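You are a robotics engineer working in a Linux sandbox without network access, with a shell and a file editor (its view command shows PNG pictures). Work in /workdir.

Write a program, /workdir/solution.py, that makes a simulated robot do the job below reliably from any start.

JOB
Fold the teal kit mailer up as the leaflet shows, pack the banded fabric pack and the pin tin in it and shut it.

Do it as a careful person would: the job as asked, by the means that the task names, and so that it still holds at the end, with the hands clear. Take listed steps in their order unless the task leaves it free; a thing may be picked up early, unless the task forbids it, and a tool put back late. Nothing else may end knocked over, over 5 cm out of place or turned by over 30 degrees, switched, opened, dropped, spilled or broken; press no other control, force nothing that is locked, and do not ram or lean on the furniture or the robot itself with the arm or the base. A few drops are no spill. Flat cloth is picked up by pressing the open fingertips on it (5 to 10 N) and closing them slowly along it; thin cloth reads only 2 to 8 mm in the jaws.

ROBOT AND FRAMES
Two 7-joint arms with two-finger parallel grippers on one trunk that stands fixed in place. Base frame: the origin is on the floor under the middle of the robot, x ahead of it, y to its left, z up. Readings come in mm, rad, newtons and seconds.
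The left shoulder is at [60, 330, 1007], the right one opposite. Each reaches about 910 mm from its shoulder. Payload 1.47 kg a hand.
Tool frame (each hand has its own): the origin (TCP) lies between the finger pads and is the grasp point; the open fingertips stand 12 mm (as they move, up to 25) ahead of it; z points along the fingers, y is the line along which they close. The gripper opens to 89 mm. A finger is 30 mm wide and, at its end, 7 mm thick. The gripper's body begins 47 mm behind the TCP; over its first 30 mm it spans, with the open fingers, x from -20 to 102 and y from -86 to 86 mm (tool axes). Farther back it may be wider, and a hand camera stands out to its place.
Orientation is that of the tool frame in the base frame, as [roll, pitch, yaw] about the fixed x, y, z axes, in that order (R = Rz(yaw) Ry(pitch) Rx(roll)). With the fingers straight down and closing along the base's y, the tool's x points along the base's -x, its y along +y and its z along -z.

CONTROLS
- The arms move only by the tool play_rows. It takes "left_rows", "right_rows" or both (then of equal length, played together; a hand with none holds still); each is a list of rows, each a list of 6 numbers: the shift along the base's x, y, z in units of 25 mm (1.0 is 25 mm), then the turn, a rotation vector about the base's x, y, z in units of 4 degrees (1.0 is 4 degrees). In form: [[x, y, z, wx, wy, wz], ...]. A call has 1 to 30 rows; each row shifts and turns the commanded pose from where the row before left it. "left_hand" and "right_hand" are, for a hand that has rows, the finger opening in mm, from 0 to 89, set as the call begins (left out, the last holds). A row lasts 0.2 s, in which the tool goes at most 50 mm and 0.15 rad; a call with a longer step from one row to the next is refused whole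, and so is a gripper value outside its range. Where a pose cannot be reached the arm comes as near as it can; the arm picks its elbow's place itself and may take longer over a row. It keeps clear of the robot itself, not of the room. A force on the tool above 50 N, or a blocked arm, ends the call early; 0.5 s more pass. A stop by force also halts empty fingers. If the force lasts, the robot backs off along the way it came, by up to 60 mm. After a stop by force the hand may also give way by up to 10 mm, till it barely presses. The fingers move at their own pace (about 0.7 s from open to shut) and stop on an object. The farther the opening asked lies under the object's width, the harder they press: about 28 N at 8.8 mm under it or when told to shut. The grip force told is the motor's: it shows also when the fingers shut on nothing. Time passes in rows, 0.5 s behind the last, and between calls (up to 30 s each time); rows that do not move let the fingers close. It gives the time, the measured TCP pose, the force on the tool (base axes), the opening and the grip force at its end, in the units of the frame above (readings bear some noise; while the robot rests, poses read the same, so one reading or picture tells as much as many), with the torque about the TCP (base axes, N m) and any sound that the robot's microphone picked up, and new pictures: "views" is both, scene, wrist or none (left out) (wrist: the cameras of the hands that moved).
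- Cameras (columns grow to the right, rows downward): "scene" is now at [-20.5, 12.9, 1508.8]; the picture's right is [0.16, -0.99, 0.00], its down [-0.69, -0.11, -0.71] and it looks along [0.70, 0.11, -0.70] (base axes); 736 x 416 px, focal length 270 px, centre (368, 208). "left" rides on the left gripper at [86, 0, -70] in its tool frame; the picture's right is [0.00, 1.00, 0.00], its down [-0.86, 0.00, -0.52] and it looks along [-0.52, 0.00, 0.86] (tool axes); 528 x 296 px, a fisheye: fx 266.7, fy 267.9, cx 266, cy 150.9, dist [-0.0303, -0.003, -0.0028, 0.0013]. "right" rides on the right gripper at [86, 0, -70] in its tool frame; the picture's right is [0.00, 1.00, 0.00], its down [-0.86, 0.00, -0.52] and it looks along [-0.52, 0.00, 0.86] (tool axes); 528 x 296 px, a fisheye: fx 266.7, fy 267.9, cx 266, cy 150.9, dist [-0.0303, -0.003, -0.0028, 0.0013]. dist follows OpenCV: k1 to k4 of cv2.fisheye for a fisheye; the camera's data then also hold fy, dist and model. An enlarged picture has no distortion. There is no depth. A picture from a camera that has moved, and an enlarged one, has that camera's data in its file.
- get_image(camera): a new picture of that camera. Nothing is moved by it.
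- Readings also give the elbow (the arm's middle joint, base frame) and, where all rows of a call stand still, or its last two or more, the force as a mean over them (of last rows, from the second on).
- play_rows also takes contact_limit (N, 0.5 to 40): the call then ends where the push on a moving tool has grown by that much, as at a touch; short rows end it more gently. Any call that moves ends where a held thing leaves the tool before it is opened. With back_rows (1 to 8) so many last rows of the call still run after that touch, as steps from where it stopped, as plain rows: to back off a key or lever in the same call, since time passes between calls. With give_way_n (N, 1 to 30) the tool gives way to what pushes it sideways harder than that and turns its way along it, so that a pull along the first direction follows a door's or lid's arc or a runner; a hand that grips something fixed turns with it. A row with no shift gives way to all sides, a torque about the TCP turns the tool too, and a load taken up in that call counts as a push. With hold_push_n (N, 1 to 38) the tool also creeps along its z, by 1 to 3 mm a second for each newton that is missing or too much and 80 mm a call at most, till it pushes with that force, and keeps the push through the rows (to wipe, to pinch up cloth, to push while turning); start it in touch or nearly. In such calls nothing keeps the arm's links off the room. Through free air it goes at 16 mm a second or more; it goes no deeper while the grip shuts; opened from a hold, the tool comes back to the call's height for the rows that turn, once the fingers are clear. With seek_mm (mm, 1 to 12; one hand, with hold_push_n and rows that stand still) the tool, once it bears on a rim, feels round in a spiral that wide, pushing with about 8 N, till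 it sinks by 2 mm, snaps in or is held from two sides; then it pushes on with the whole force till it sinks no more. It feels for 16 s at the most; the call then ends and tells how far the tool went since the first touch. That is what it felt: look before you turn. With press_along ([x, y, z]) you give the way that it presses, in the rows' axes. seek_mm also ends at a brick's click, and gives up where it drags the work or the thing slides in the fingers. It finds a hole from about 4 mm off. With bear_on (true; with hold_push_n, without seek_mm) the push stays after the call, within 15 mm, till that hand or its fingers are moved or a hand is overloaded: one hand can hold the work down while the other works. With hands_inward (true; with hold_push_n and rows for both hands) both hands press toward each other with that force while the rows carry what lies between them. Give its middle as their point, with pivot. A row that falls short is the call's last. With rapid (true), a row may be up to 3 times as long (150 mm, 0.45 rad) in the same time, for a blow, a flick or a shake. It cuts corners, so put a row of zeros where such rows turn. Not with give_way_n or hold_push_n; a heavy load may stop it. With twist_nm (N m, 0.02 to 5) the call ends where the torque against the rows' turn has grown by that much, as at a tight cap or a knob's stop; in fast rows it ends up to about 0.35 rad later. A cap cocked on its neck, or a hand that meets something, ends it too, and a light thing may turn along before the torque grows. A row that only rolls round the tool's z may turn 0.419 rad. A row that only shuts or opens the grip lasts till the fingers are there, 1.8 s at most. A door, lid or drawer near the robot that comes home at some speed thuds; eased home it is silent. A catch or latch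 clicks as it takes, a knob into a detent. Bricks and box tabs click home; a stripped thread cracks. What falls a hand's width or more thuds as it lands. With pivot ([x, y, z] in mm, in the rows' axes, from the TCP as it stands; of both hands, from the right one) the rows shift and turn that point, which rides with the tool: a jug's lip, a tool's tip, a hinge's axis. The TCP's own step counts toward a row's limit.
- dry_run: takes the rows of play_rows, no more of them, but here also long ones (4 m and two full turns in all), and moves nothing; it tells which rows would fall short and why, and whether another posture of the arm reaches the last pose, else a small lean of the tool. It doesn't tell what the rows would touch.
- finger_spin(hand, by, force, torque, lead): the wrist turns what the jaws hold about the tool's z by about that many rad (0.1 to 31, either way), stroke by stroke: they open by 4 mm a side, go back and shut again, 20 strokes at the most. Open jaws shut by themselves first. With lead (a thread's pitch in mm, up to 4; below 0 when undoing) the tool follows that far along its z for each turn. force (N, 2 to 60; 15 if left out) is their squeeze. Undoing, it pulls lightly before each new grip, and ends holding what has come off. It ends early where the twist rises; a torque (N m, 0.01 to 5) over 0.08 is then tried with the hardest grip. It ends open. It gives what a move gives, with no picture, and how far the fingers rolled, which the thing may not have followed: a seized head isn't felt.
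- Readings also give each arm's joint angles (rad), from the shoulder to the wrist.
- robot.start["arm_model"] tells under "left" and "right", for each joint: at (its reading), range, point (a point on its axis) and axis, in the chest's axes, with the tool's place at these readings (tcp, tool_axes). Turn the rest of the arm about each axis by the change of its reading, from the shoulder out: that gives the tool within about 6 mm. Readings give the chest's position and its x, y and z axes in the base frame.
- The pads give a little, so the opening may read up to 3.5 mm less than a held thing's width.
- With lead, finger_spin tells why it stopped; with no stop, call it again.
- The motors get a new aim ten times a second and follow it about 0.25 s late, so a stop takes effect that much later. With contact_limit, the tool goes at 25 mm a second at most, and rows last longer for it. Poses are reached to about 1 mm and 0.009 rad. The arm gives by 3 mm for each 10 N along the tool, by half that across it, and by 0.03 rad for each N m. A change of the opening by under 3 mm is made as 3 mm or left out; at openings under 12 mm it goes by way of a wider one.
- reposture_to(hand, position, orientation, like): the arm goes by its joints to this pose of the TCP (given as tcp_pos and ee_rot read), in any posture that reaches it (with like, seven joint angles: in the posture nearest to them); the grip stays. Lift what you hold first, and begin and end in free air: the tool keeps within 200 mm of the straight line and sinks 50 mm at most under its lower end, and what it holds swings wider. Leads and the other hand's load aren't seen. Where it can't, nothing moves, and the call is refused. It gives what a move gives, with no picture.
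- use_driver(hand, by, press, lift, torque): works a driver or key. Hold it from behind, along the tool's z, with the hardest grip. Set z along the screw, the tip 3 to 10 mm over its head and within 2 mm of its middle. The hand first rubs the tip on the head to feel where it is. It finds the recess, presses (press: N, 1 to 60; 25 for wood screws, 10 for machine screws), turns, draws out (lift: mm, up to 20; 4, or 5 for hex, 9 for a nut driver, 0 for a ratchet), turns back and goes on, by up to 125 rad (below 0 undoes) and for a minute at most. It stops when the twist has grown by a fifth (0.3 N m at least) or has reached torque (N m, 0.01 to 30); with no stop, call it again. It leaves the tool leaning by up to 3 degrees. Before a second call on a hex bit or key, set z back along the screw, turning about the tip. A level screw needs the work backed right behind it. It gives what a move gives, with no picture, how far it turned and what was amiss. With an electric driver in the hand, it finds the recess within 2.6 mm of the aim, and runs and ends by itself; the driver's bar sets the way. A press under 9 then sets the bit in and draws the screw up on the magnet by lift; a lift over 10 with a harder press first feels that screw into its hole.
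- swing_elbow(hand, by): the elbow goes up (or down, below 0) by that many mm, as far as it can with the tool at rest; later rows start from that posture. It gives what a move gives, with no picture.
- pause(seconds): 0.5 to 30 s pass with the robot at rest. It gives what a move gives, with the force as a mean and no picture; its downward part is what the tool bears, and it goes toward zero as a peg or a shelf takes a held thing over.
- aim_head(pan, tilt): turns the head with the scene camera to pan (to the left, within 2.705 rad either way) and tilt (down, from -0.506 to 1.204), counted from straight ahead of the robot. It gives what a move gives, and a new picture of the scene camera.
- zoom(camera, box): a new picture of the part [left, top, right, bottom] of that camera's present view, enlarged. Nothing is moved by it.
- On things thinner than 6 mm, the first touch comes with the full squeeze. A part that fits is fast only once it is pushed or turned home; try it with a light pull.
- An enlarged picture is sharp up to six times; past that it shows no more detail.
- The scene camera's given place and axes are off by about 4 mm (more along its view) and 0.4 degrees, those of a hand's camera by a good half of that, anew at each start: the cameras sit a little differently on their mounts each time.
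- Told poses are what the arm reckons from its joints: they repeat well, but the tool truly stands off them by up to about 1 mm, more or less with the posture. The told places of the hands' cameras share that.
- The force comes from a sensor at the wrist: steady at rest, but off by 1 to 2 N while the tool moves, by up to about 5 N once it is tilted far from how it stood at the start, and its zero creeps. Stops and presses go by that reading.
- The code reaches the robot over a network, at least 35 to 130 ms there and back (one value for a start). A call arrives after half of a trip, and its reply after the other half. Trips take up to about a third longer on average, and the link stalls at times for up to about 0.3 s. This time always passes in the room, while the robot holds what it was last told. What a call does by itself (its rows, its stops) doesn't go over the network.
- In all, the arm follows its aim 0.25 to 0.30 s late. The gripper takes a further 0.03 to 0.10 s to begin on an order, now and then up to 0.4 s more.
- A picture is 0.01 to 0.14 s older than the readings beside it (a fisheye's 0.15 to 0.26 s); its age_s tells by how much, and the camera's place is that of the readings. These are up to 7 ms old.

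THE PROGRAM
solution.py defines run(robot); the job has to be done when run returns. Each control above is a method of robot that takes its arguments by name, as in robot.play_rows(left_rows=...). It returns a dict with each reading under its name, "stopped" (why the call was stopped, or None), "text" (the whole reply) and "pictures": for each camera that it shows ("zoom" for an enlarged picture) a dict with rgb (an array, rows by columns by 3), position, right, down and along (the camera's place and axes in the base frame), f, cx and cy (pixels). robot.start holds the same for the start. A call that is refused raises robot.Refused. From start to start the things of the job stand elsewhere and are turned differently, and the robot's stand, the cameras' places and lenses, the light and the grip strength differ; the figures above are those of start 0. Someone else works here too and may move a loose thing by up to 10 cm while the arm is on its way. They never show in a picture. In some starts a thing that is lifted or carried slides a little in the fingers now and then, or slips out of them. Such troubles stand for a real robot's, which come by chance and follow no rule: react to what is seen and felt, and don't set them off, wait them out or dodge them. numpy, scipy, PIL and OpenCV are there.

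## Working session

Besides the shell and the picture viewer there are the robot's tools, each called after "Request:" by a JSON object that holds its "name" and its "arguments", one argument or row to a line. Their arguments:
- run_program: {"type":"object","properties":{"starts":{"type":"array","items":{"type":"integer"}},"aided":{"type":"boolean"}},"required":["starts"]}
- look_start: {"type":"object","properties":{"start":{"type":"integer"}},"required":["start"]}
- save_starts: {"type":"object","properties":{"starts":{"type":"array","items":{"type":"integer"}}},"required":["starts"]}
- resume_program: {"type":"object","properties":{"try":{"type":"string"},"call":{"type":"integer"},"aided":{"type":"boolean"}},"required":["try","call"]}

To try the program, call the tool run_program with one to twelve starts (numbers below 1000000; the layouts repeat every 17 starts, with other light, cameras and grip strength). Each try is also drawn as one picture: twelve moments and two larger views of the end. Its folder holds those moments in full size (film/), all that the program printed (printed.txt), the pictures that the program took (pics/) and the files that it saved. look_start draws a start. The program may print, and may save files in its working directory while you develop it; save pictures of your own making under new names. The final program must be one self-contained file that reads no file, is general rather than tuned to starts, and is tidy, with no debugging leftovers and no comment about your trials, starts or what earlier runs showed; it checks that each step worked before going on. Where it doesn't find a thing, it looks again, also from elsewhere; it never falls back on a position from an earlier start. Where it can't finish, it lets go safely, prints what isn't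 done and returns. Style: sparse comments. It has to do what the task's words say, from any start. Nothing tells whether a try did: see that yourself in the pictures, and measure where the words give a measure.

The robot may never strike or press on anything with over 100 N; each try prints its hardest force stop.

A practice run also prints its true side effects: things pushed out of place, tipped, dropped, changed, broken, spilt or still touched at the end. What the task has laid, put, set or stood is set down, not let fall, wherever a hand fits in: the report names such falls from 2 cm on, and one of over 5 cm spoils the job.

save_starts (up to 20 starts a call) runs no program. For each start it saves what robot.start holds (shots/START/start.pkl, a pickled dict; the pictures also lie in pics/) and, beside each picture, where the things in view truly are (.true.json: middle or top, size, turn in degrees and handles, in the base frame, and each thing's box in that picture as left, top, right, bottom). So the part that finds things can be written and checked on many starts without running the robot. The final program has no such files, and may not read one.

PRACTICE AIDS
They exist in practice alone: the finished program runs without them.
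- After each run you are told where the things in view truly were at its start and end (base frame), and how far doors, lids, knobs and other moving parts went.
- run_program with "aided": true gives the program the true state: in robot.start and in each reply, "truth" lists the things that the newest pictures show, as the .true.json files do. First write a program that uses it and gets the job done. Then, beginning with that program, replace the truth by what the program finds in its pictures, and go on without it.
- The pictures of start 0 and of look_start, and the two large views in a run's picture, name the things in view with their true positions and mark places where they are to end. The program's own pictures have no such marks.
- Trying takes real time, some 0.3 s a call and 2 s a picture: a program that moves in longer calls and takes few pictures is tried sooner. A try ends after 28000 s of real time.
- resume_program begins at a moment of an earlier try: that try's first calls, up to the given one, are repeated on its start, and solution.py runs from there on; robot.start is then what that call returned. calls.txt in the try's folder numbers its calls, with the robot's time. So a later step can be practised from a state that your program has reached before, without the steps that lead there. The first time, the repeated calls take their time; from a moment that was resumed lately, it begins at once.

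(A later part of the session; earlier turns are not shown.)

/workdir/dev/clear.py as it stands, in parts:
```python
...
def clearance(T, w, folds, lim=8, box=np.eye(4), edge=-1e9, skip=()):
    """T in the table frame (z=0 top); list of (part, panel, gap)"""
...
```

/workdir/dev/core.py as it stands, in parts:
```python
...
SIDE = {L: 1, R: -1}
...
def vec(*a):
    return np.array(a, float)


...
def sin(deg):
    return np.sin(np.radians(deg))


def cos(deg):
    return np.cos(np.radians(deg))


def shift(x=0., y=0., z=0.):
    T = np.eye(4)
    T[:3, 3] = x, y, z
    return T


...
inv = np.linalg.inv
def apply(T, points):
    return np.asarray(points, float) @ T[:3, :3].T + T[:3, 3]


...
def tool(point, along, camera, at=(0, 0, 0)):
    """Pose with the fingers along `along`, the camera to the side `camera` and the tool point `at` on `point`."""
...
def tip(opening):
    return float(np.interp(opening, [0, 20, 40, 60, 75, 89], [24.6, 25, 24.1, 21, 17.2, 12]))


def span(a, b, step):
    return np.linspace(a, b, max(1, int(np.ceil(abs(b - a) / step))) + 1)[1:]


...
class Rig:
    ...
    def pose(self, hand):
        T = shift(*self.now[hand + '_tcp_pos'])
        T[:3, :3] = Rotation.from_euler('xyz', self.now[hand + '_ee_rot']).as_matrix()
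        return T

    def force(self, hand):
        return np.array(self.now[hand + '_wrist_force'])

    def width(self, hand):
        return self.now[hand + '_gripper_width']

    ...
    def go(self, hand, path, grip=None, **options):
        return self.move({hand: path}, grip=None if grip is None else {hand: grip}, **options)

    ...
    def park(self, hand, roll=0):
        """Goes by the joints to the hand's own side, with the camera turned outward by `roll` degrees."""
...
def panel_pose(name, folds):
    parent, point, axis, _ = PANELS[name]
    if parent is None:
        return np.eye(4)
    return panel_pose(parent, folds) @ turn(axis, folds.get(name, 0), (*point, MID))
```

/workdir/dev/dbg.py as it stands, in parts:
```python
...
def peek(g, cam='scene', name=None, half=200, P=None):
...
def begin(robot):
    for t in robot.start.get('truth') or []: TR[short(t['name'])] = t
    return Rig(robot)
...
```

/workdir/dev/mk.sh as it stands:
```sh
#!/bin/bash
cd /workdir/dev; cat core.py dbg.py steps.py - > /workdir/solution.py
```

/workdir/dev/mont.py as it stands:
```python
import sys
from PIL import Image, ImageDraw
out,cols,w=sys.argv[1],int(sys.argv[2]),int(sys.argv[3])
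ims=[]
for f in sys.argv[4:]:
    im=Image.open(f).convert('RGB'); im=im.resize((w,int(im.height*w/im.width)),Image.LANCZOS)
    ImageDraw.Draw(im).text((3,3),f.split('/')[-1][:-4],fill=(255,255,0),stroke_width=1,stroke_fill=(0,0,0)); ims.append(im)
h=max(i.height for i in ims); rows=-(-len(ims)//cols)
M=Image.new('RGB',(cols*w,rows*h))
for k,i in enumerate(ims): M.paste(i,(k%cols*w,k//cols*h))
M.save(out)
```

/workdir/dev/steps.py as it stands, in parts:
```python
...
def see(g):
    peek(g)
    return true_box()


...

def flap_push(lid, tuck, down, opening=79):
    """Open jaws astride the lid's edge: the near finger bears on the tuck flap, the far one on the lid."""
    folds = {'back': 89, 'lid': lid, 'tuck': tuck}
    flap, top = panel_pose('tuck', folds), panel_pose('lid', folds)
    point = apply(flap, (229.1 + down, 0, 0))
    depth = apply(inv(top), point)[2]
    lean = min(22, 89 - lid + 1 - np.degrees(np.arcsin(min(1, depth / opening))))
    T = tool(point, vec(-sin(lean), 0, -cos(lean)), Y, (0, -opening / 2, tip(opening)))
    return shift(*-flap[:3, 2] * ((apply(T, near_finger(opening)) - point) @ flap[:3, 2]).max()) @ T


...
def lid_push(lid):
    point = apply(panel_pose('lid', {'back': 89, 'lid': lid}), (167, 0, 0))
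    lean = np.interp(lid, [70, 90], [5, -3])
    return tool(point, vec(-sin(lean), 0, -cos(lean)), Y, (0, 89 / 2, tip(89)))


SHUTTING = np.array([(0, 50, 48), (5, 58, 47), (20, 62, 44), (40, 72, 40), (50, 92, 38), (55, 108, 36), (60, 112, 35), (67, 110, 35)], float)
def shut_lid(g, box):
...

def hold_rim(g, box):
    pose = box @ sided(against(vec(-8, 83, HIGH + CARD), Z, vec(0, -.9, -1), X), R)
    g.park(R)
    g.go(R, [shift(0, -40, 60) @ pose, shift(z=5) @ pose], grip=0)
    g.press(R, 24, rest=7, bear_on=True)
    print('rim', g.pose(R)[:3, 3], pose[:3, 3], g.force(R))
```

View /tmp/m.png

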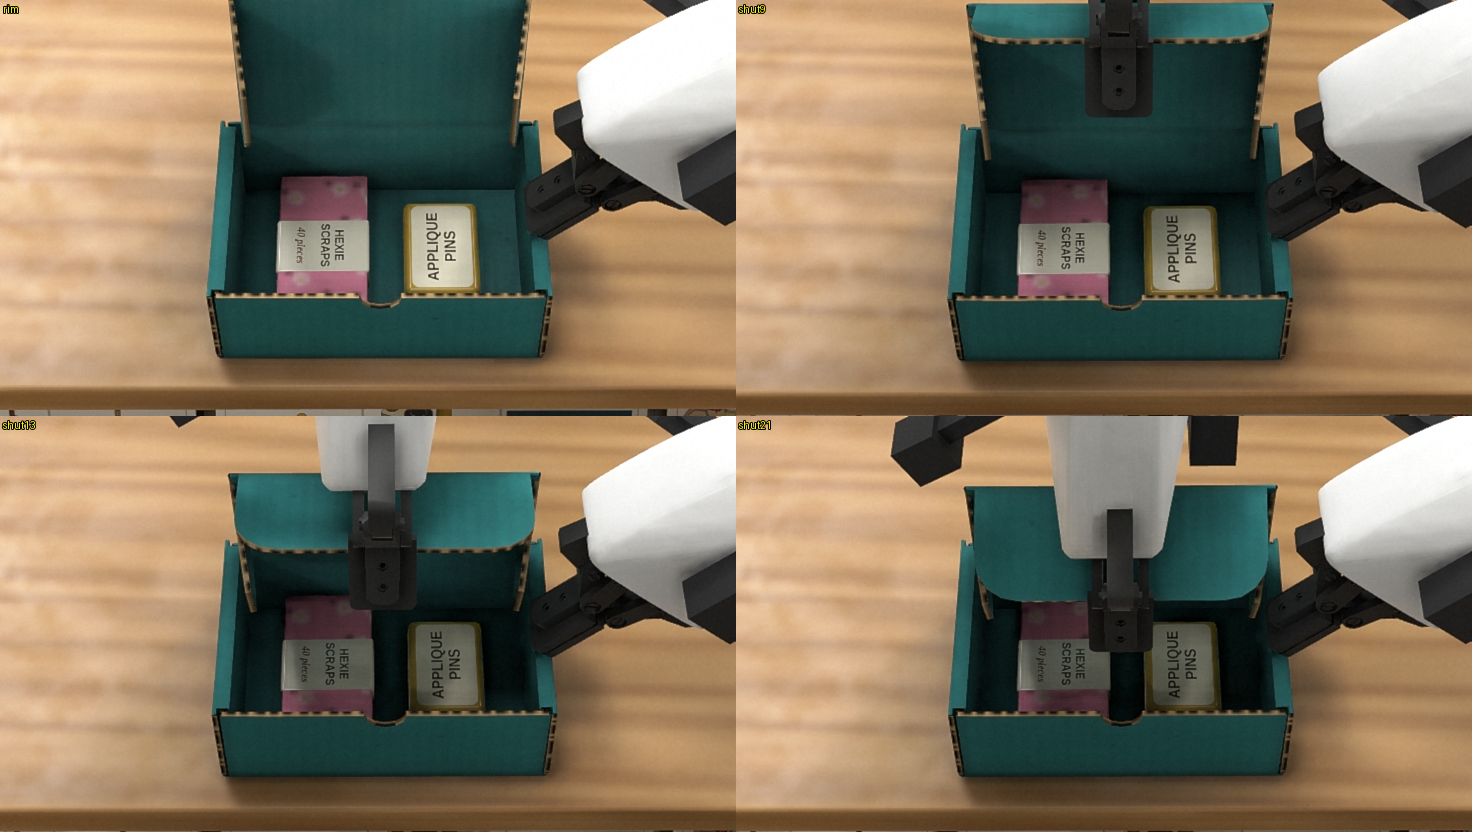

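```bash
cd /workdir; sed -i 's/^SHUTTING = .*/SHUTTING = np.array([(0, 50, 22), (5, 58, 22), (20, 61, 26), (40, 72, 34), (50, 92, 36), (55, 108, 35), (60, 112, 35), (67, 110, 35)], float)/' dev/steps.py; grep -n "" runs/038_start4/calls.txt | sed -n 364,368p; dev/mk.sh <<'EOF'
def run(robot):
    g = begin(robot)
    shut_lid(g, see(g))
    print('CALL', g.n)
    g.go(L, shift(z=60) @ g.aim[L], step=10)
    peek(g, name='free')
EOF
```

```text
364:364 859.2 s play_rows
365:365 859.3 s zoom
366:366 862.6 s reposture_to
367:367 862.7 s zoom
368:368 863.5 s reposture_to
```

Request:
{"name": "resume_program", "arguments": {
  "try": "runs/038_start4",
  "call": 366,
  "aided": true
}}

```text
start 4: the program ran to its end; ended at 889 s after 21 calls; force stops 0; side effects: kit box flap is still touched; kit box right side is still touched; kit box right roll is still touched; picture: runs/039_start4/film.png
truly, at the start (base frame, mm): teal kit mailer middle [630.0, -135.0, 741.0], turned 17.0 degrees; banded fabric pack middle [552.0, 222.0, 749.0], turned -69.0 degrees; teal kit mailer inside top [628.0, -132.0, 743.0], turned 17.0 degrees; pin tin middle [632.0, -372.0, 749.0], turned -121.0 degrees; teal kit mailer left lid wing middle [483.0, 3.0, 741.0], turned to 0.0 degrees (shut 90.0, open 0.0); teal kit mailer tuck flap middle [555.0, 111.0, 741.0], turned to -0.0 degrees (shut 90.0, open 0.0); teal kit mailer lid middle [579.0, 32.0, 741.0], turned to -0.0 degrees (shut 90.0, open 0.0); teal kit mailer left inner wall middle [448.0, -190.0, 741.0], turned to 0.0 degrees (shut 90.0, open 0.0); teal kit mailer left wall top middle [481.0, -180.0, 741.0], turned to 0.0 degrees (shut 90.0, open 0.0); teal kit mailer left outer wall middle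 [515.0, -170.0, 741.0], turned to -0.0 degrees (shut 90.0, open 0.0); teal kit mailer left back ear middle [499.0, -84.0, 741.0], turned to 0.0 degrees (shut 90.0, open 0.0); teal kit mailer left front ear middle [549.0, -250.0, 741.0], turned to -0.0 degrees (shut 90.0, open 0.0); teal kit mailer back wall middle [604.0, -51.0, 741.0], turned to -0.0 degrees (shut 90.0, open 0.0); teal kit mailer right lid wing middle [675.0, 61.0, 741.0], turned to 0.0 degrees (shut 90.0, open 0.0); teal kit mailer right back ear middle [710.0, -21.0, 741.0], turned to 0.0 degrees (shut 90.0, open 0.0); teal kit mailer front wall middle [655.0, -219.0, 741.0], turned to 0.0 degrees (shut 90.0, open 0.0)
truly, at the end (base frame, mm): teal kit mailer middle [469.0, 2.0, 741.0], turned -87.0 degrees; banded fabric pack middle [471.0, 35.0, 752.0], turned -176.0 degrees; pin tin middle [474.0, -32.0, 752.0], turned 3.0 degrees; teal kit mailer right wall top middle [474.0, -82.0, 804.0], turned to 93.0 degrees (shut 90.0, open 0.0); teal kit mailer right lid wing middle [471.0, -71.0, 823.0], turned to 99.0 degrees (shut 90.0, open 0.0); teal kit mailer tuck flap middle [414.0, -1.0, 867.0], turned to 57.8 degrees (shut 90.0, open 0.0); teal kit mailer right outer wall middle [474.0, -86.0, 773.0], turned to 90.3 degrees (shut 90.0, open 0.0); teal kit mailer right inner wall middle [474.0, -78.0, 773.0], turned to 86.3 degrees (shut 90.0, open 0.0); teal kit mailer lid middle [482.0, 3.0, 840.0], turned to 48.6 degrees (shut 90.0, open 0.0); teal kit mailer right back ear middle [505.0, -81.0, 771.0], turned to 89.8 degrees (shut 90.0, open 0.0); teal kit mailer left lid wing middle [463.0, 76.0, 823.0], turned to 98.9 degrees (shut 90.0, open 0.0); teal kit mailer front wall middle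 [413.0, -1.0, 773.0], turned to 89.6 degrees (shut 90.0, open 0.0); teal kit mailer left wall top middle [464.0, 88.0, 804.0], turned to 92.0 degrees (shut 90.0, open 0.0); teal kit mailer back wall middle [525.0, 6.0, 773.0], turned to 91.2 degrees (shut 90.0, open 0.0); teal kit mailer left inner wall middle [465.0, 84.0, 773.0], turned to 87.3 degrees (shut 90.0, open 0.0); teal kit mailer left outer wall middle [464.0, 91.0, 773.0], turned to 89.6 degrees (shut 90.0, open 0.0)
truly, parts that move: teal kit mailer left lid wing turns from 90 (shut) to 0 (open) degrees: 0 at the start, 0 to 99 on the way, 98.9 at the end; teal kit mailer tuck flap turns from 90 (shut) to 0 (open) degrees: -0 at the start, -0 to 105.9 on the way, 57.8 at the end; teal kit mailer lid turns from 90 (shut) to 0 (open) degrees: -0 at the start, -1.1 to 83.5 on the way, 48.6 at the end; teal kit mailer left inner wall turns from 90 (shut) to 0 (open) degrees: 0 at the start, 0 to 87.3 on the way, 87.3 at the end; teal kit mailer left wall top turns from 90 (shut) to 0 (open) degrees: 0 at the start, 0 to 92.4 on the way, 92 at the end; teal kit mailer left outer wall turns from 90 (shut) to 0 (open) degrees: -0 at the start, -0 to 89.6 on the way, 89.6 at the end; teal kit mailer left back ear turns from 90 (shut) to 0 (open) degrees: 0 at the start, 0 to 0 on the way, 0 at the end; teal kit mailer left front ear turns from 90 (shut) to 0 (open) degrees: -0 at the start, -0 to -0 on the way, -0 at the end
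     box [474.0, 1.0, 741.0] -90.0 tilt 0 bac=89 fro=90 linn=87 lwin=99 ltop=92 rbear=90 rinn=86 rwin=99 rout=90 rtop=93 tuc=56
    shut9 box [475.0, 1.0, 741.0] -90.0 tilt 0 bac=91 fro=90 linn=87 lwin=99 ltop=92 lid=13 rbear=90 rinn=86 rwin=99 rout=90 rtop=93 tuc=70
[ 0.2 -0.9  1.3]
    shut13 box [475.0, 1.0, 741.0] -90.0 tilt 0 bac=91 fro=90 linn=87 lwin=99 ltop=92 lid=16 rbear=90 rinn=86 rwin=99 rout=90 rtop=93 tuc=76
[ 4.3  1.4 11.1]
    shut17 box [475.0, 1.0, 741.0] -90.0 tilt 0 bac=91 fro=90 linn=87 lwin=99 ltop=92 lid=24 rbear=90 rinn=86 rwin=99 rout=90 rtop=93 tuc=91
[ 3.9  2.  11.7]
    shut21 box [475.0, 1.0, 741.0] -90.0 tilt 0 bac=91 fro=90 linn=87 lwin=99 ltop=92 lid=25 rbear=90 rinn=86 rwin=99 rout=90 rtop=93 tuc=102
[-1.2  2.7 15.8]
    shut25 box [475.0, 1.0, 741.0] -90.0 tilt 0 bac=89 fro=90 linn=87 lwin=99 ltop=92 lid=32 rbear=90 rinn=86 rwin=99 rout=90 rtop=93 tuc=102
[-5.6  4.6 19.9]
    shut29 box [475.0, 1.0, 741.0] -90.0 tilt 0 bac=89 fro=90 linn=87 lwin=99 ltop=92 lid=40 rbear=90 rinn=86 rwin=99 rout=90 rtop=93 tuc=101
[-4.4  3.8 17.5]
     box [469.0, 2.0, 741.0] -87.0 tilt 0 bac=91 fro=90 linn=87 lwin=99 ltop=92 lid=60 rbear=90 rinn=86 rwin=99 rout=90 rtop=93 tuc=75
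[1.7 2.  3.8]
    shut box [469.0, 2.0, 741.0] -87.0 tilt 0 bac=91 fro=90 linn=87 lwin=99 ltop=92 lid=84 rbear=90 rinn=86 rwin=99 rout=90 rtop=93 tuc=58
[-0.3  1.   3.7]
CALL 19
    free box [469.0, 2.0, 741.0] -87.0 tilt 0 bac=91 fro=90 linn=87 lwin=99 ltop=92 lid=49 rbear=90 rinn=86 rwin=99 rout=90 rtop=93 tuc=58
```

```bash
cd /workdir/runs/039_start4; python3 ../../dev/mont.py /tmp/m.png 2 736 shut9.png shut13.png shut21.png shut29.png; cd ../../dev; cat > /tmp/t.py <<'EOF'
from clear import *
exec(open('steps.py').read())
for lid,tuck,b in SHUTTING:
    T=flap_push(lid,tuck,b)
    print(lid,T[:3,3],apply(T,[(0,-39.5,16),(0,39.5,16),(0,0,-47)]).ravel())
print(clearance(flap_push(40,72,34),79,{'back':91,'lid':16,'tuck':76}))
EOF
PYTHONPATH=$PYTHONPATH:. python3 /tmp/t.py
```

```text
0.0 [ 87.4   0.  190.5] [ 44.7   0.  190.5 118.    0.  160.9 105.    0.  234.1]
5.0 [ 74.    0.  185.7] [ 31.4   0.  185.6 104.6   0.  156.   91.6   0.  229.2]
20.0 [ 39.1   0.  173.9] [ -3.5   0.  173.9  69.7   0.  144.3  56.7   0.  217.5]
40.0 [ -1.1   0.  138.7] [-43.7   0.  138.6  29.6   0.  109.   16.5   0.  182.3]
50.0 [ -7.    0.  116.8] [-48.9   0.  109.1  28.5   0.   93.2   2.5   0.  162.9]
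55.0 [ -1.8   0.  105.8] [-43.3   0.   95.8  34.9   0.   84.2   5.1   0.  152.3]
60.0 [-2.7  0.  99.5] [-43.2   0.   86.4  35.6   0.   80.7   0.7   0.  146.4]
67.0 [-7.8  0.  92.2] [-46.4   0.   74.   32.5   0.   78.5 -10.5   0.  139.2]
pad/lid:-1.3 pad/tuck:-0.3 finger/lid:-1.3 finger/tuck:3.7 body/lid:8.0 body/tuck:8.0
```

View /tmp/m.png

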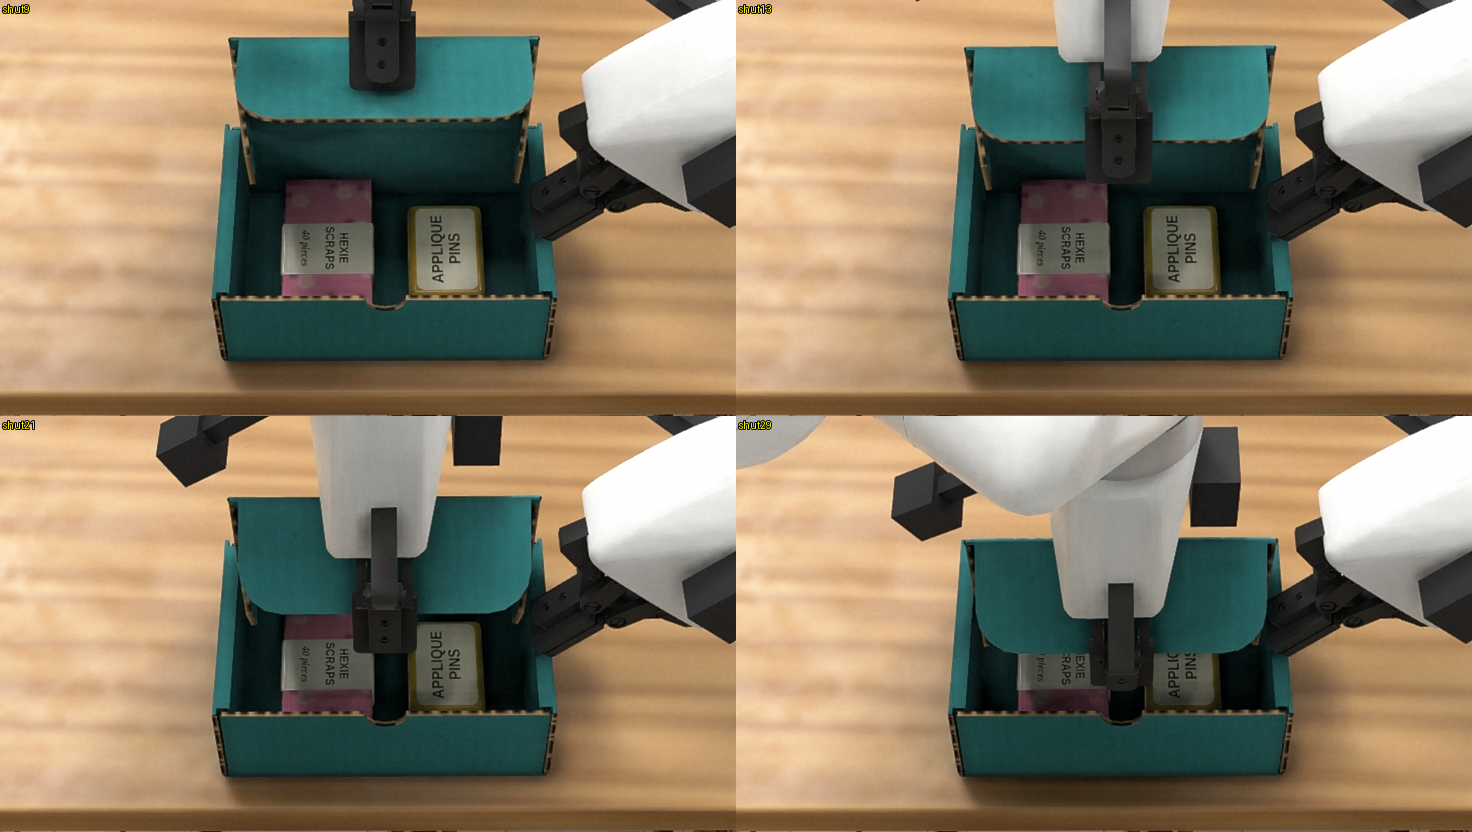

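```bash
cd /workdir; dev/mk.sh <<'EOF'
def run(robot):
    g = begin(robot)
    box = see(g)
    path = [box @ flap_push(*(np.interp(k, range(len(SHUTTING)), c) for c in SHUTTING.T)) for k in np.arange(0, len(SHUTTING) - .9, .25)]
    g.park(L, 90)
    g.go(L, [shift(0, 60, 70) @ path[0], shift(z=40) @ path[0]], grip=79)
    for i, j in ((0, 9), (9, 11), (11, 13), (13, 17)):
        g.go(L, path[i:j], step=8)
        peek(g, 'left', name='shut%d' % j); print(g.force(L), g.pose(L)[:3, 3], g.aim[L][:3, 3], g.width(L), g.force(R), g.now['left_wrist_torque'])
EOF
```

```text
(no output)
```

Request:
{"name": "resume_program", "arguments": {
  "try": "runs/038_start4",
  "call": 366,
  "aided": true
}}

```text
start 4: the program ran to its end; ended at 877 s after 11 calls; force stops 0; side effects: kit box lid is still touched; kit box flap is still touched; kit box right side is still touched; kit box right roll is still touched; picture: runs/040_start4/film.png
truly, at the start (base frame, mm): teal kit mailer middle [630.0, -135.0, 741.0], turned 17.0 degrees; banded fabric pack middle [552.0, 222.0, 749.0], turned -69.0 degrees; teal kit mailer inside top [628.0, -132.0, 743.0], turned 17.0 degrees; pin tin middle [632.0, -372.0, 749.0], turned -121.0 degrees; teal kit mailer left lid wing middle [483.0, 3.0, 741.0], turned to 0.0 degrees (shut 90.0, open 0.0); teal kit mailer tuck flap middle [555.0, 111.0, 741.0], turned to -0.0 degrees (shut 90.0, open 0.0); teal kit mailer lid middle [579.0, 32.0, 741.0], turned to -0.0 degrees (shut 90.0, open 0.0); teal kit mailer left inner wall middle [448.0, -190.0, 741.0], turned to 0.0 degrees (shut 90.0, open 0.0); teal kit mailer left wall top middle [481.0, -180.0, 741.0], turned to 0.0 degrees (shut 90.0, open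 0.0); teal kit mailer left outer wall middle [515.0, -170.0, 741.0], turned to -0.0 degrees (shut 90.0, open 0.0); teal kit mailer left back ear middle [499.0, -84.0, 741.0], turned to 0.0 degrees (shut 90.0, open 0.0); teal kit mailer left front ear middle [549.0, -250.0, 741.0], turned to -0.0 degrees (shut 90.0, open 0.0); teal kit mailer back wall middle [604.0, -51.0, 741.0], turned to -0.0 degrees (shut 90.0, open 0.0); teal kit mailer right lid wing middle [675.0, 61.0, 741.0], turned to 0.0 degrees (shut 90.0, open 0.0); teal kit mailer right back ear middle [710.0, -21.0, 741.0], turned to 0.0 degrees (shut 90.0, open 0.0); teal kit mailer front wall middle [655.0, -219.0, 741.0], turned to 0.0 degrees (shut 90.0, open 0.0)
truly, at the end (base frame, mm): teal kit mailer middle [475.0, 1.0, 741.0], turned -90.0 degrees; banded fabric pack middle [478.0, 33.0, 752.0], turned -179.0 degrees; teal kit mailer inside top [479.0, 1.0, 743.0], turned -90.0 degrees; pin tin middle [478.0, -34.0, 752.0], turned 0.0 degrees; teal kit mailer right wall top middle [475.0, -84.0, 804.0], turned to 93.0 degrees (shut 90.0, open 0.0); teal kit mailer tuck flap middle [458.0, 1.0, 890.0], turned to 92.1 degrees (shut 90.0, open 0.0); teal kit mailer lid middle [506.0, 1.0, 854.0], turned to 24.3 degrees (shut 90.0, open 0.0); teal kit mailer right lid wing middle [486.0, -73.0, 844.0], turned to 99.1 degrees (shut 90.0, open 0.0); teal kit mailer right outer wall middle [475.0, -87.0, 773.0], turned to 90.4 degrees (shut 90.0, open 0.0); teal kit mailer right inner wall middle [475.0, -80.0, 773.0], turned to 86.3 degrees (shut 90.0, open 0.0); teal kit mailer left lid wing middle [485.0, 74.0, 844.0], turned to 99.0 degrees (shut 90.0, open 0.0); teal kit mailer left wall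 top middle [474.0, 86.0, 804.0], turned to 92.3 degrees (shut 90.0, open 0.0); teal kit mailer front wall middle [418.0, 0.0, 773.0], turned to 89.6 degrees (shut 90.0, open 0.0); teal kit mailer back wall middle [531.0, 1.0, 773.0], turned to 91.2 degrees (shut 90.0, open 0.0); teal kit mailer left inner wall middle [474.0, 82.0, 773.0], turned to 87.0 degrees (shut 90.0, open 0.0); teal kit mailer left outer wall middle [474.0, 89.0, 773.0], turned to 89.6 degrees (shut 90.0, open 0.0)
truly, parts that move: teal kit mailer left lid wing turns from 90 (shut) to 0 (open) degrees: 0 at the start, 0 to 99 on the way, 99 at the end; teal kit mailer tuck flap turns from 90 (shut) to 0 (open) degrees: -0 at the start, -0 to 92.1 on the way, 92.1 at the end; teal kit mailer lid turns from 90 (shut) to 0 (open) degrees: -0 at the start, -0.2 to 24.3 on the way, 24.3 at the end; teal kit mailer left inner wall turns from 90 (shut) to 0 (open) degrees: 0 at the start, 0 to 87 on the way, 87 at the end; teal kit mailer left wall top turns from 90 (shut) to 0 (open) degrees: 0 at the start, 0 to 92.4 on the way, 92.3 at the end; teal kit mailer left outer wall turns from 90 (shut) to 0 (open) degrees: -0 at the start, -0 to 89.6 on the way, 89.6 at the end; teal kit mailer left back ear turns from 90 (shut) to 0 (open) degrees: 0 at the start, 0 to 0 on the way, 0 at the end; teal kit mailer left front ear turns from 90 (shut) to 0 (open) degrees: -0 at the start, -0 to -0 on the way, -0 at the end
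     box [474.0, 1.0, 741.0] -90.0 tilt 0 bac=89 fro=90 linn=87 lwin=99 lout=90 ltop=92 rinn=86 rwin=99 rout=90 rtop=93 tuc=56
    shut9 box [475.0, 1.0, 741.0] -90.0 tilt 0 bac=91 fro=90 linn=87 lwin=99 lout=90 ltop=92 lid=13 rinn=86 rwin=99 rout=90 rtop=93 tuc=70
[ 0.2 -0.9  1.3] [512.9   1.4 914.5] [513.1   1.  913.9] 79.2 [-4.5 -2.2 22.8] [0.13, -0.02, -0.03]
    shut11 box [475.0, 1.0, 741.0] -90.0 tilt 0 bac=91 fro=90 linn=87 lwin=99 lout=90 ltop=92 lid=14 rinn=86 rwin=99 rout=90 rtop=93 tuc=86
[-0.3 -0.2  1.7] [490.9   1.  899.3] [491.    1.  898.8] 79.6 [-4.2 -2.3 22.6] [0.12, 0.01, -0.06]
    shut13 box [475.0, 1.0, 741.0] -90.0 tilt 0 bac=91 fro=90 linn=87 lwin=99 lout=90 ltop=92 lid=16 rinn=86 rwin=99 rout=90 rtop=93 tuc=77
[ 3.9  0.8 10.8] [478.7   1.3 886.8] [472.9   1.  878.7] 84.4 [-4.5 -2.5 24.4] [0.18, -0.72, -0.03]
    shut17 box [475.0, 1.0, 741.0] -90.0 tilt 0 bac=91 fro=90 linn=87 lwin=99 lout=90 ltop=92 lid=24 rinn=86 rwin=99 rout=90 rtop=93 tuc=92
[ 3.3  0.2 10.9] [472.3   0.6 866. ] [467.    1.  856.8] 84.0 [-4.5 -2.6 24.6] [0.1, -0.77, 0.02]
```

```bash
cd /workdir/runs/040_start4; python3 ../../dev/mont.py /tmp/m.png 2 736 shut9.png shut11.png shut13.png shut17.png
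```

```text
(no output)
```

View /tmp/m.png

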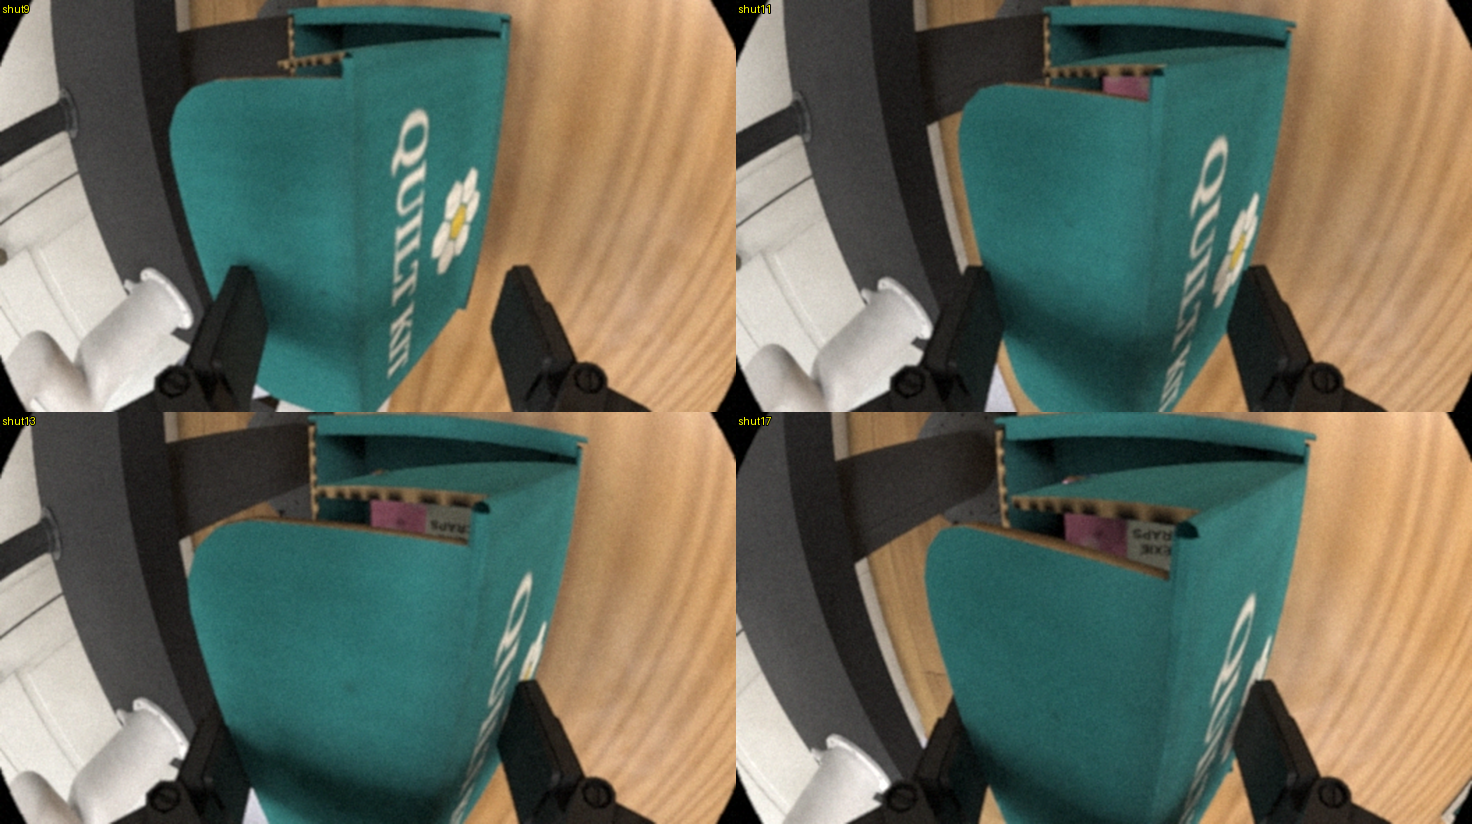

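```bash
cd /workdir/dev; python3 - <<'EOF'
s=open('steps.py').read()
i=s.index('def flap_push'); j=s.index('def hold_rim')
s=s[:i]+'''def lid_push(lid, back, lean, opening):
    """Open jaws astride the lid's edge, the far finger on the lid, `back` mm from the tuck flap's crease."""
    point = apply(panel_pose('lid', {'back': 89, 'lid': lid}), (229.1 - back, 0, 0))
    return tool(point, vec(-sin(lean), 0, -cos(lean)), Y, (0, opening / 2, tip(opening)))


def flap_push(lid, tuck, down=35, opening=54):
    """The same, with the near finger bending the tuck flap, `down` mm from its crease."""
    u, _, z = apply(panel_pose('tuck', {'tuck': tuck}), (229.1 + down, 0, 0))
    slope = np.degrees(np.arcsin(z / opening))
    return lid_push(lid, 229.1 - u + opening * cos(slope), 91 - lid - slope, opening)


def shut_lid(g, box):
    start = box @ lid_push(-6, 22, 10, 85)
    g.park(L, 90)
    g.go(L, [shift(0, 60, 100) @ start, shift(z=70) @ start], grip=85)
    g.go(L, start, step=20)
    g.go(L, [box @ lid_push(a, 22, 10, 85) for a in span(-6, 42, 5)], step=12)
    peek(g, 'left', name='shut0'); print(g.force(L))
    g.go(L, box @ lid_push(42, 22, 10, 54), grip=54, step=5, rest=1)
    for k, part in enumerate(((42, 48), (48, 54), (54, 60), (60, 67))):
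        g.go(L, [box @ flap_push(a, np.interp(a, [42, 53, 58], [56, 104, 114])) for a in span(*part, 1.5)], step=6)
        peek(g, 'left', name='shut%d' % (k + 1)); print(g.force(L))
    g.go(L, box @ lid_push(70, 52, 0, 89), grip=89, step=5)
    peek(g); print(g.force(L))
    g.go(L, [box @ lid_push(a, 52, -3, 89) for a in span(70, 91, 2)], step=5, rest=2)
    peek(g, name='shut'); print(g.force(L))


'''+s[j:]
open('steps.py','w').write(s)
EOF
cat > /tmp/t.py <<'EOF'
from clear import *
exec(open('steps.py').read())
base={'front':89,'back':89}
for h in SIDE:
    base.update({h+' front ear':90,h+' back ear':90,h+' outer':90,h+' top':92,h+' inner':87,h+' wing':99})
for a in (0,15,30,42): print(a,clearance(lid_push(a,22,10,85),85,{**base,'lid':a,'tuck':56}))
print(clearance(lid_push(42,22,10,54),54,{**base,'lid':42,'tuck':56}))
for a in (42,45,48,51,54,57,60,63,67):
    t=np.interp(a, [42, 53, 58], [56, 104, 114]); T=flap_push(a,t)
    print(a,round(t),T[:3,3],np.round(T[:3,2],2),apply(panel_pose('tuck',{**base,'lid':a,'tuck':t}),(286,0,0)),clearance(T,54,{**base,'lid':a,'tuck':t}))
for a in (70,80,91): print(a,clearance(lid_push(a,52,-3,89),89,{**base,'lid':a,'tuck':100}))
EOF
PYTHONPATH=$PYTHONPATH:. python3 /tmp/t.py; cd ..; dev/mk.sh <<'EOF'
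def run(robot):
    g = begin(robot)
    shut_lid(g, see(g))
    print('CALL', g.n)
    g.go(L, shift(z=60) @ g.aim[L], step=10)
    peek(g, name='free')
EOF
```

```text
0 pad/lid:-0.0 pad/tuck:3.4 finger/lid:7.1
15 pad/lid:0.0
30 pad/lid:0.0
42 pad/lid:0.0
pad/lid:0.0 pad/tuck:-1.2 finger/tuck:5.9
42 56 [-17.2   0.  158.3] [-0.3  0.  -1. ] [-70.9   0.  141.8] pad/lid:0.0 pad/tuck:-0.0
45 69 [-21.6   0.  149.3] [-0.1  0.  -1. ] [-71.4   0.  122.4] pad/lid:0.0 pad/tuck:0.0
48 82 [-23.1   0.  139.7] [-0.  0. -1.] [-67.5   0.  104.5] pad/lid:0.0 pad/tuck:-0.0
51 95 [-21.4   0.  130.2] [ 0.  0. -1.] [-59.9   0.   89.1] pad/lid:0.0 pad/tuck:0.0
54 106 [-18.5   0.  122.2] [ 0.1  0.  -1. ] [-51.6   0.   77.9] pad/lid:0.0 pad/tuck:0.0
57 112 [-17.2   0.  116.4] [ 0.1  0.  -1. ] [-46.5   0.   70.5] pad/lid:0.0 pad/tuck:0.0
60 114 [-18.4   0.  112. ] [ 0.1  0.  -1. ] [-44.7   0.   64.7] pad/lid:-0.0 pad/tuck:0.0 finger/tuck:7.8
63 114 [-20.8   0.  107.9] [ 0.2  0.  -1. ] [-44.5   0.   59.3] pad/lid:-0.0 pad/tuck:0.0 finger/tuck:7.8
67 114 [-23.6   0.  102.3] [ 0.3  0.  -1. ] [-43.9   0.   52.2] pad/lid:-0.0 pad/tuck:0.0 finger/tuck:7.8
70 pad/lid:0.0
80 pad/lid:0.0
91 pad/lid:0.0 finger/lid:7.9
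```

Request:
{"name": "resume_program", "arguments": {
  "try": "runs/038_start4",
  "call": 366,
  "aided": true
}}

```text
start 4: the program ran to its end; ended at 886 s after 21 calls; force stops 0; side effects: kit box lid is still touched; kit box right side is still touched; kit box right roll is still touched; picture: runs/041_start4/film.png
truly, at the start (base frame, mm): teal kit mailer middle [630.0, -135.0, 741.0], turned 17.0 degrees; banded fabric pack middle [552.0, 222.0, 749.0], turned -69.0 degrees; teal kit mailer inside top [628.0, -132.0, 743.0], turned 17.0 degrees; pin tin middle [632.0, -372.0, 749.0], turned -121.0 degrees; teal kit mailer left lid wing middle [483.0, 3.0, 741.0], turned to 0.0 degrees (shut 90.0, open 0.0); teal kit mailer tuck flap middle [555.0, 111.0, 741.0], turned to -0.0 degrees (shut 90.0, open 0.0); teal kit mailer lid middle [579.0, 32.0, 741.0], turned to -0.0 degrees (shut 90.0, open 0.0); teal kit mailer left inner wall middle [448.0, -190.0, 741.0], turned to 0.0 degrees (shut 90.0, open 0.0); teal kit mailer left wall top middle [481.0, -180.0, 741.0], turned to 0.0 degrees (shut 90.0, open 0.0); teal kit mailer left outer wall middle [515.0, -170.0, 741.0], turned to -0.0 degrees (shut 90.0, open 0.0); teal kit mailer left back ear middle [499.0, -84.0, 741.0], turned to 0.0 degrees (shut 90.0, open 0.0); teal kit mailer left front ear middle [549.0, -250.0, 741.0], turned to -0.0 degrees (shut 90.0, open 0.0); teal kit mailer back wall middle [604.0, -51.0, 741.0], turned to -0.0 degrees (shut 90.0, open 0.0); teal kit mailer right lid wing middle [675.0, 61.0, 741.0], turned to 0.0 degrees (shut 90.0, open 0.0); teal kit mailer right back ear middle [710.0, -21.0, 741.0], turned to 0.0 degrees (shut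 90.0, open 0.0); teal kit mailer front wall middle [655.0, -219.0, 741.0], turned to 0.0 degrees (shut 90.0, open 0.0)
truly, at the end (base frame, mm): teal kit mailer middle [467.0, 2.0, 741.0], turned -86.0 degrees; banded fabric pack middle [468.0, 35.0, 752.0], turned -176.0 degrees; pin tin middle [472.0, -32.0, 752.0], turned 4.0 degrees; teal kit mailer tuck flap middle [425.0, 0.0, 887.0], turned to 57.4 degrees (shut 90.0, open 0.0); teal kit mailer right wall top middle [472.0, -82.0, 804.0], turned to 93.0 degrees (shut 90.0, open 0.0); teal kit mailer right lid wing middle [474.0, -71.0, 833.0], turned to 99.0 degrees (shut 90.0, open 0.0); teal kit mailer right outer wall middle [472.0, -86.0, 773.0], turned to 90.4 degrees (shut 90.0, open 0.0); teal kit mailer right inner wall middle [472.0, -78.0, 773.0], turned to 86.3 degrees (shut 90.0, open 0.0); teal kit mailer right front ear middle [440.0, -84.0, 772.0], turned to 90.0 degrees (shut 90.0, open 0.0); teal kit mailer lid middle [487.0, 4.0, 847.0], turned to 37.7 degrees (shut 90.0, open 0.0); teal kit mailer left lid wing middle [465.0, 76.0, 833.0], turned to 98.9 degrees (shut 90.0, open 0.0); teal kit mailer front wall middle [410.0, -1.0, 773.0], turned to 89.5 degrees (shut 90.0, open 0.0); teal kit mailer left wall top middle [461.0, 87.0, 804.0], turned to 91.3 degrees (shut 90.0, open 0.0); teal kit mailer back wall middle [522.0, 6.0, 773.0], turned to 91.2 degrees (shut 90.0, open 0.0); teal kit mailer left front ear middle [430.0, 85.0, 772.0], turned to 89.5 degrees (shut 90.0, open 0.0); teal kit mailer left inner wall middle [462.0, 84.0, 773.0], turned to 88.0 degrees (shut 90.0, open 0.0)
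truly, parts that move: teal kit mailer left lid wing turns from 90 (shut) to 0 (open) degrees: 0 at the start, 0 to 99 on the way, 98.9 at the end; teal kit mailer tuck flap turns from 90 (shut) to 0 (open) degrees: -0 at the start, -0 to 112.9 on the way, 57.4 at the end; teal kit mailer lid turns from 90 (shut) to 0 (open) degrees: -0 at the start, -0.2 to 62.7 on the way, 37.7 at the end; teal kit mailer left inner wall turns from 90 (shut) to 0 (open) degrees: 0 at the start, 0 to 88 on the way, 88 at the end; teal kit mailer left wall top turns from 90 (shut) to 0 (open) degrees: 0 at the start, 0 to 92.4 on the way, 91.3 at the end; teal kit mailer left outer wall turns from 90 (shut) to 0 (open) degrees: -0 at the start, -0 to 89.6 on the way, 89.6 at the end; teal kit mailer left back ear turns from 90 (shut) to 0 (open) degrees: 0 at the start, 0 to 0 on the way, 0 at the end; teal kit mailer left front ear turns from 90 (shut) to 0 (open) degrees: -0 at the start, -0 to 89.5 on the way, 89.5 at the end
     box [474.0, 1.0, 741.0] -90.0 tilt 0 bac=89 fro=90 linn=87 lwin=99 lout=90 ltop=92 rinn=86 rwin=99 rout=90 rtop=93 tuc=56
    shut0 box [475.0, 1.0, 741.0] -90.0 tilt 0 bac=91 fro=90 linn=87 lwin=99 lout=90 ltop=92 lid=38 rinn=86 rwin=99 rout=90 rtop=93 tuc=56
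[ 0.7 -0.3  2. ]
    shut1 box [475.0, 1.0, 741.0] -90.0 tilt 0 bac=88 fro=90 linn=88 lwin=99 lout=90 ltop=92 lid=35 rinn=86 rwin=99 rout=90 rtop=93 tuc=79
[-4.8  5.7 19.5]
#10 t875 l p[453.9   0.2 864.7] F[-0.5 -0.7  2.2] w55.2 
     stopped in row 4 (left hand): the held thing left the tool; the commanded pose is now the measured one
    shut2 box [475.0, 1.0, 741.0] -90.0 tilt 0 bac=91 fro=90 linn=88 lwin=99 lout=90 ltop=91 lid=49 rinn=86 rwin=99 rout=90 rtop=93 tuc=103
[-0.5 -0.7  2.2]
    shut3 box [475.0, 1.0, 741.0] -90.0 tilt 0 bac=91 fro=90 linn=88 lwin=99 ltop=91 lid=55 rfear=90 rinn=86 rwin=99 rout=90 rtop=93 tuc=112
[-2.4 -1.3  4.1]
    shut4 box [475.0, 1.0, 741.0] -90.0 tilt 0 bac=91 fro=90 linn=88 lwin=99 ltop=91 lid=63 rfear=90 rinn=86 rwin=99 rout=90 rtop=93 tuc=113
[-1.6 -1.5  2.7]
     box [473.0, 1.0, 741.0] -89.0 tilt 0 bac=91 fro=90 linn=88 lwin=99 ltop=91 lid=41 rfear=90 rinn=86 rwin=99 rout=90 rtop=93 tuc=72
[15.4  2.4 12.3]
    shut box [472.0, 1.0, 741.0] -89.0 tilt 0 bac=91 fro=90 linn=88 lwin=99 ltop=91 lid=47 rfear=90 rinn=86 rwin=99 rout=90 rtop=93 tuc=72
[ 2.2 14.6 37. ]
CALL 19
    free box [467.0, 2.0, 741.0] -86.0 tilt 0 bac=91 fro=90 lfear=90 lwin=99 ltop=91 lid=38 rfear=90 rinn=86 rwin=99 rout=90 rtop=93 tuc=57
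```

```bash
cd /workdir/runs/041_start4; python3 ../../dev/mont.py /tmp/m.png 3 600 shut0.png shut1.png shut2.png shut3.png shut4.png shut.png
```

```text
(no output)
```

View /tmp/m.png

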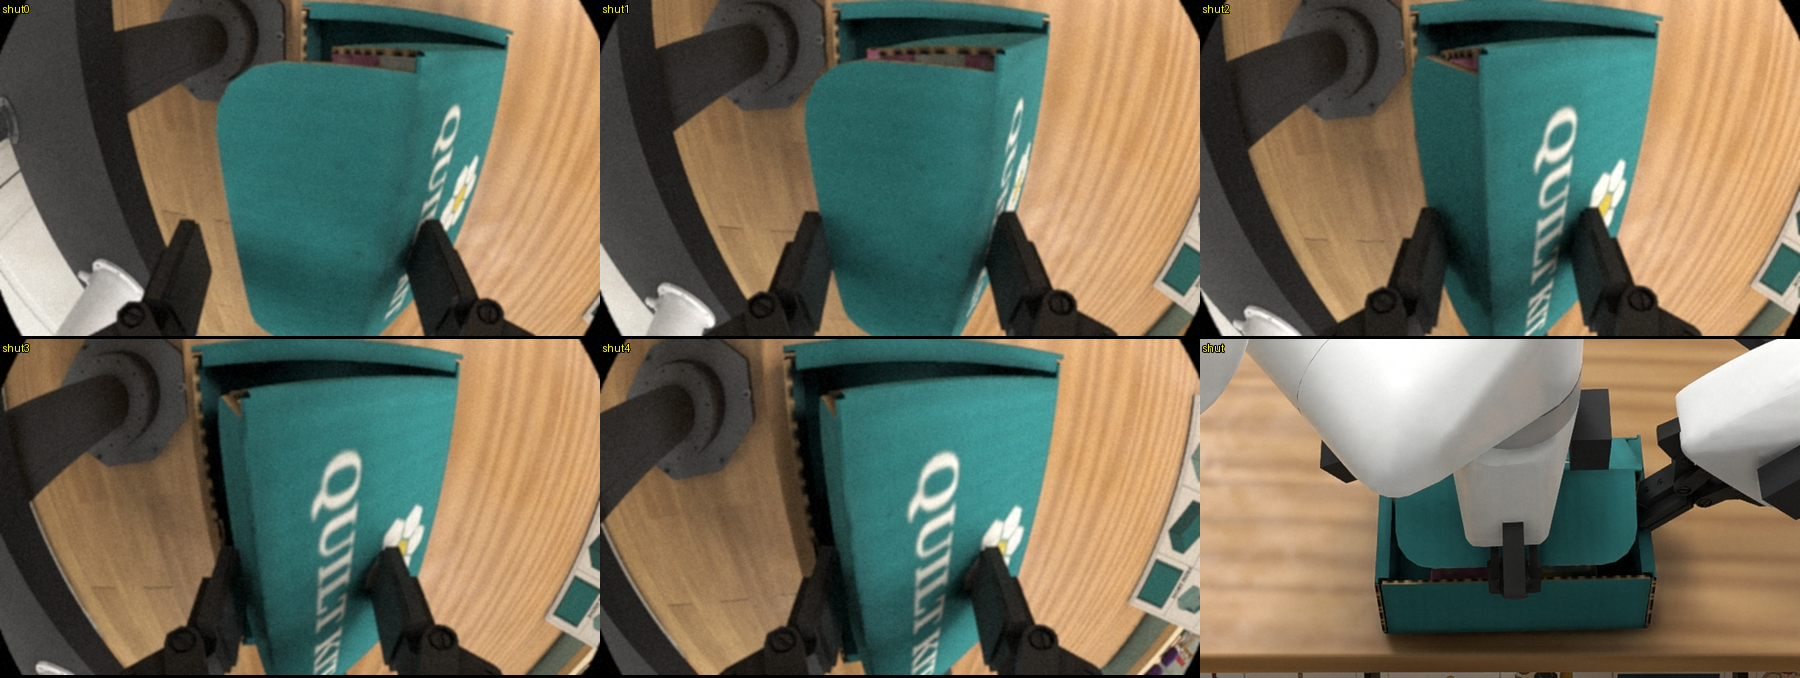

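```bash
cd /workdir/dev; cat > /tmp/t.py <<'EOF'
from clear import *
exec(open('steps.py').read())
def lid_at(T,w,du=0):
    p=apply(T,(0,w/2,tip(w)))-[du,0,0]
    for a in np.arange(0,95,.25):
        q=apply(inv(panel_pose('lid',{'back':89,'lid':a})),p)
        if q[2]<=0: return a,229.1-q[0]
for lid,back,lean in ((48,18,18),(50,20,20),(52,20,22)):
    T=lid_push(lid,back,lean,54)
    for du,rest in ((0,56),(5,50),(-5,56)):
        s=''
        for w in (85,77,70,62,54):
            a,b=lid_at(T,w,du)
            q=apply(inv(shift(du)@panel_pose('tuck',{'back':89,'lid':a,'tuck':rest})),apply(T,(0,-w/2,tip(w))))
            s+=' | w%d lid%.0f a%.0f b%.0f gap%.0f'%(w,a,b,q[0]-229.1,-q[2])
        print(lid,back,lean,du,s)
    print('tip at rest',apply(panel_pose('tuck',{'back':89,'lid':lid,'tuck':56}),(286,0,0)))
EOF
PYTHONPATH=$PYTHONPATH:. python3 /tmp/t.py
```

```text
48 18 18 0  | w85 lid38 a27 b63 gap8 | w77 lid42 a25 b54 gap10 | w70 lid44 a23 b48 gap12 | w62 lid46 a21 b41 gap12 | w54 lid48 a18 b35 gap12
48 18 18 5  | w85 lid41 a24 b64 gap7 | w77 lid44 a22 b56 gap10 | w70 lid46 a20 b50 gap12 | w62 lid48 a17 b43 gap13 | w54 lid50 a14 b37 gap13
48 18 18 -5  | w85 lid35 a30 b63 gap1 | w77 lid39 a28 b54 gap4 | w70 lid41 a27 b47 gap6 | w62 lid44 a24 b40 gap7 | w54 lid46 a22 b34 gap8
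tip at rest [-78.3   0.  127.9]
50 20 20 0  | w85 lid40 a30 b59 gap11 | w77 lid44 a28 b51 gap13 | w70 lid46 a26 b44 gap14 | w62 lid48 a23 b38 gap14 | w54 lid50 a20 b32 gap14
50 20 20 5  | w85 lid43 a27 b60 gap11 | w77 lid46 a25 b53 gap13 | w70 lid48 a22 b47 gap14 | w62 lid50 a19 b40 gap15 | w54 lid52 a16 b34 gap15
50 20 20 -5  | w85 lid38 a33 b59 gap5 | w77 lid41 a31 b50 gap7 | w70 lid44 a29 b44 gap9 | w62 lid46 a27 b37 gap9 | w54 lid48 a24 b31 gap9
tip at rest [-80.4   0.  123.2]
52 20 22 0  | w85 lid43 a31 b55 gap16 | w77 lid46 a29 b47 gap18 | w70 lid48 a26 b41 gap18 | w62 lid50 a23 b35 gap18 | w54 lid52 a20 b30 gap17
52 20 22 5  | w85 lid46 a28 b57 gap16 | w77 lid48 a25 b49 gap18 | w70 lid50 a23 b44 gap19 | w62 lid52 a20 b38 gap19 | w54 lid54 a16 b33 gap18
52 20 22 -5  | w85 lid40 a34 b55 gap10 | w77 lid44 a32 b47 gap12 | w70 lid46 a30 b41 gap13 | w62 lid48 a27 b34 gap13 | w54 lid50 a24 b28 gap12
tip at rest [-82.3   0.  118.3]
```

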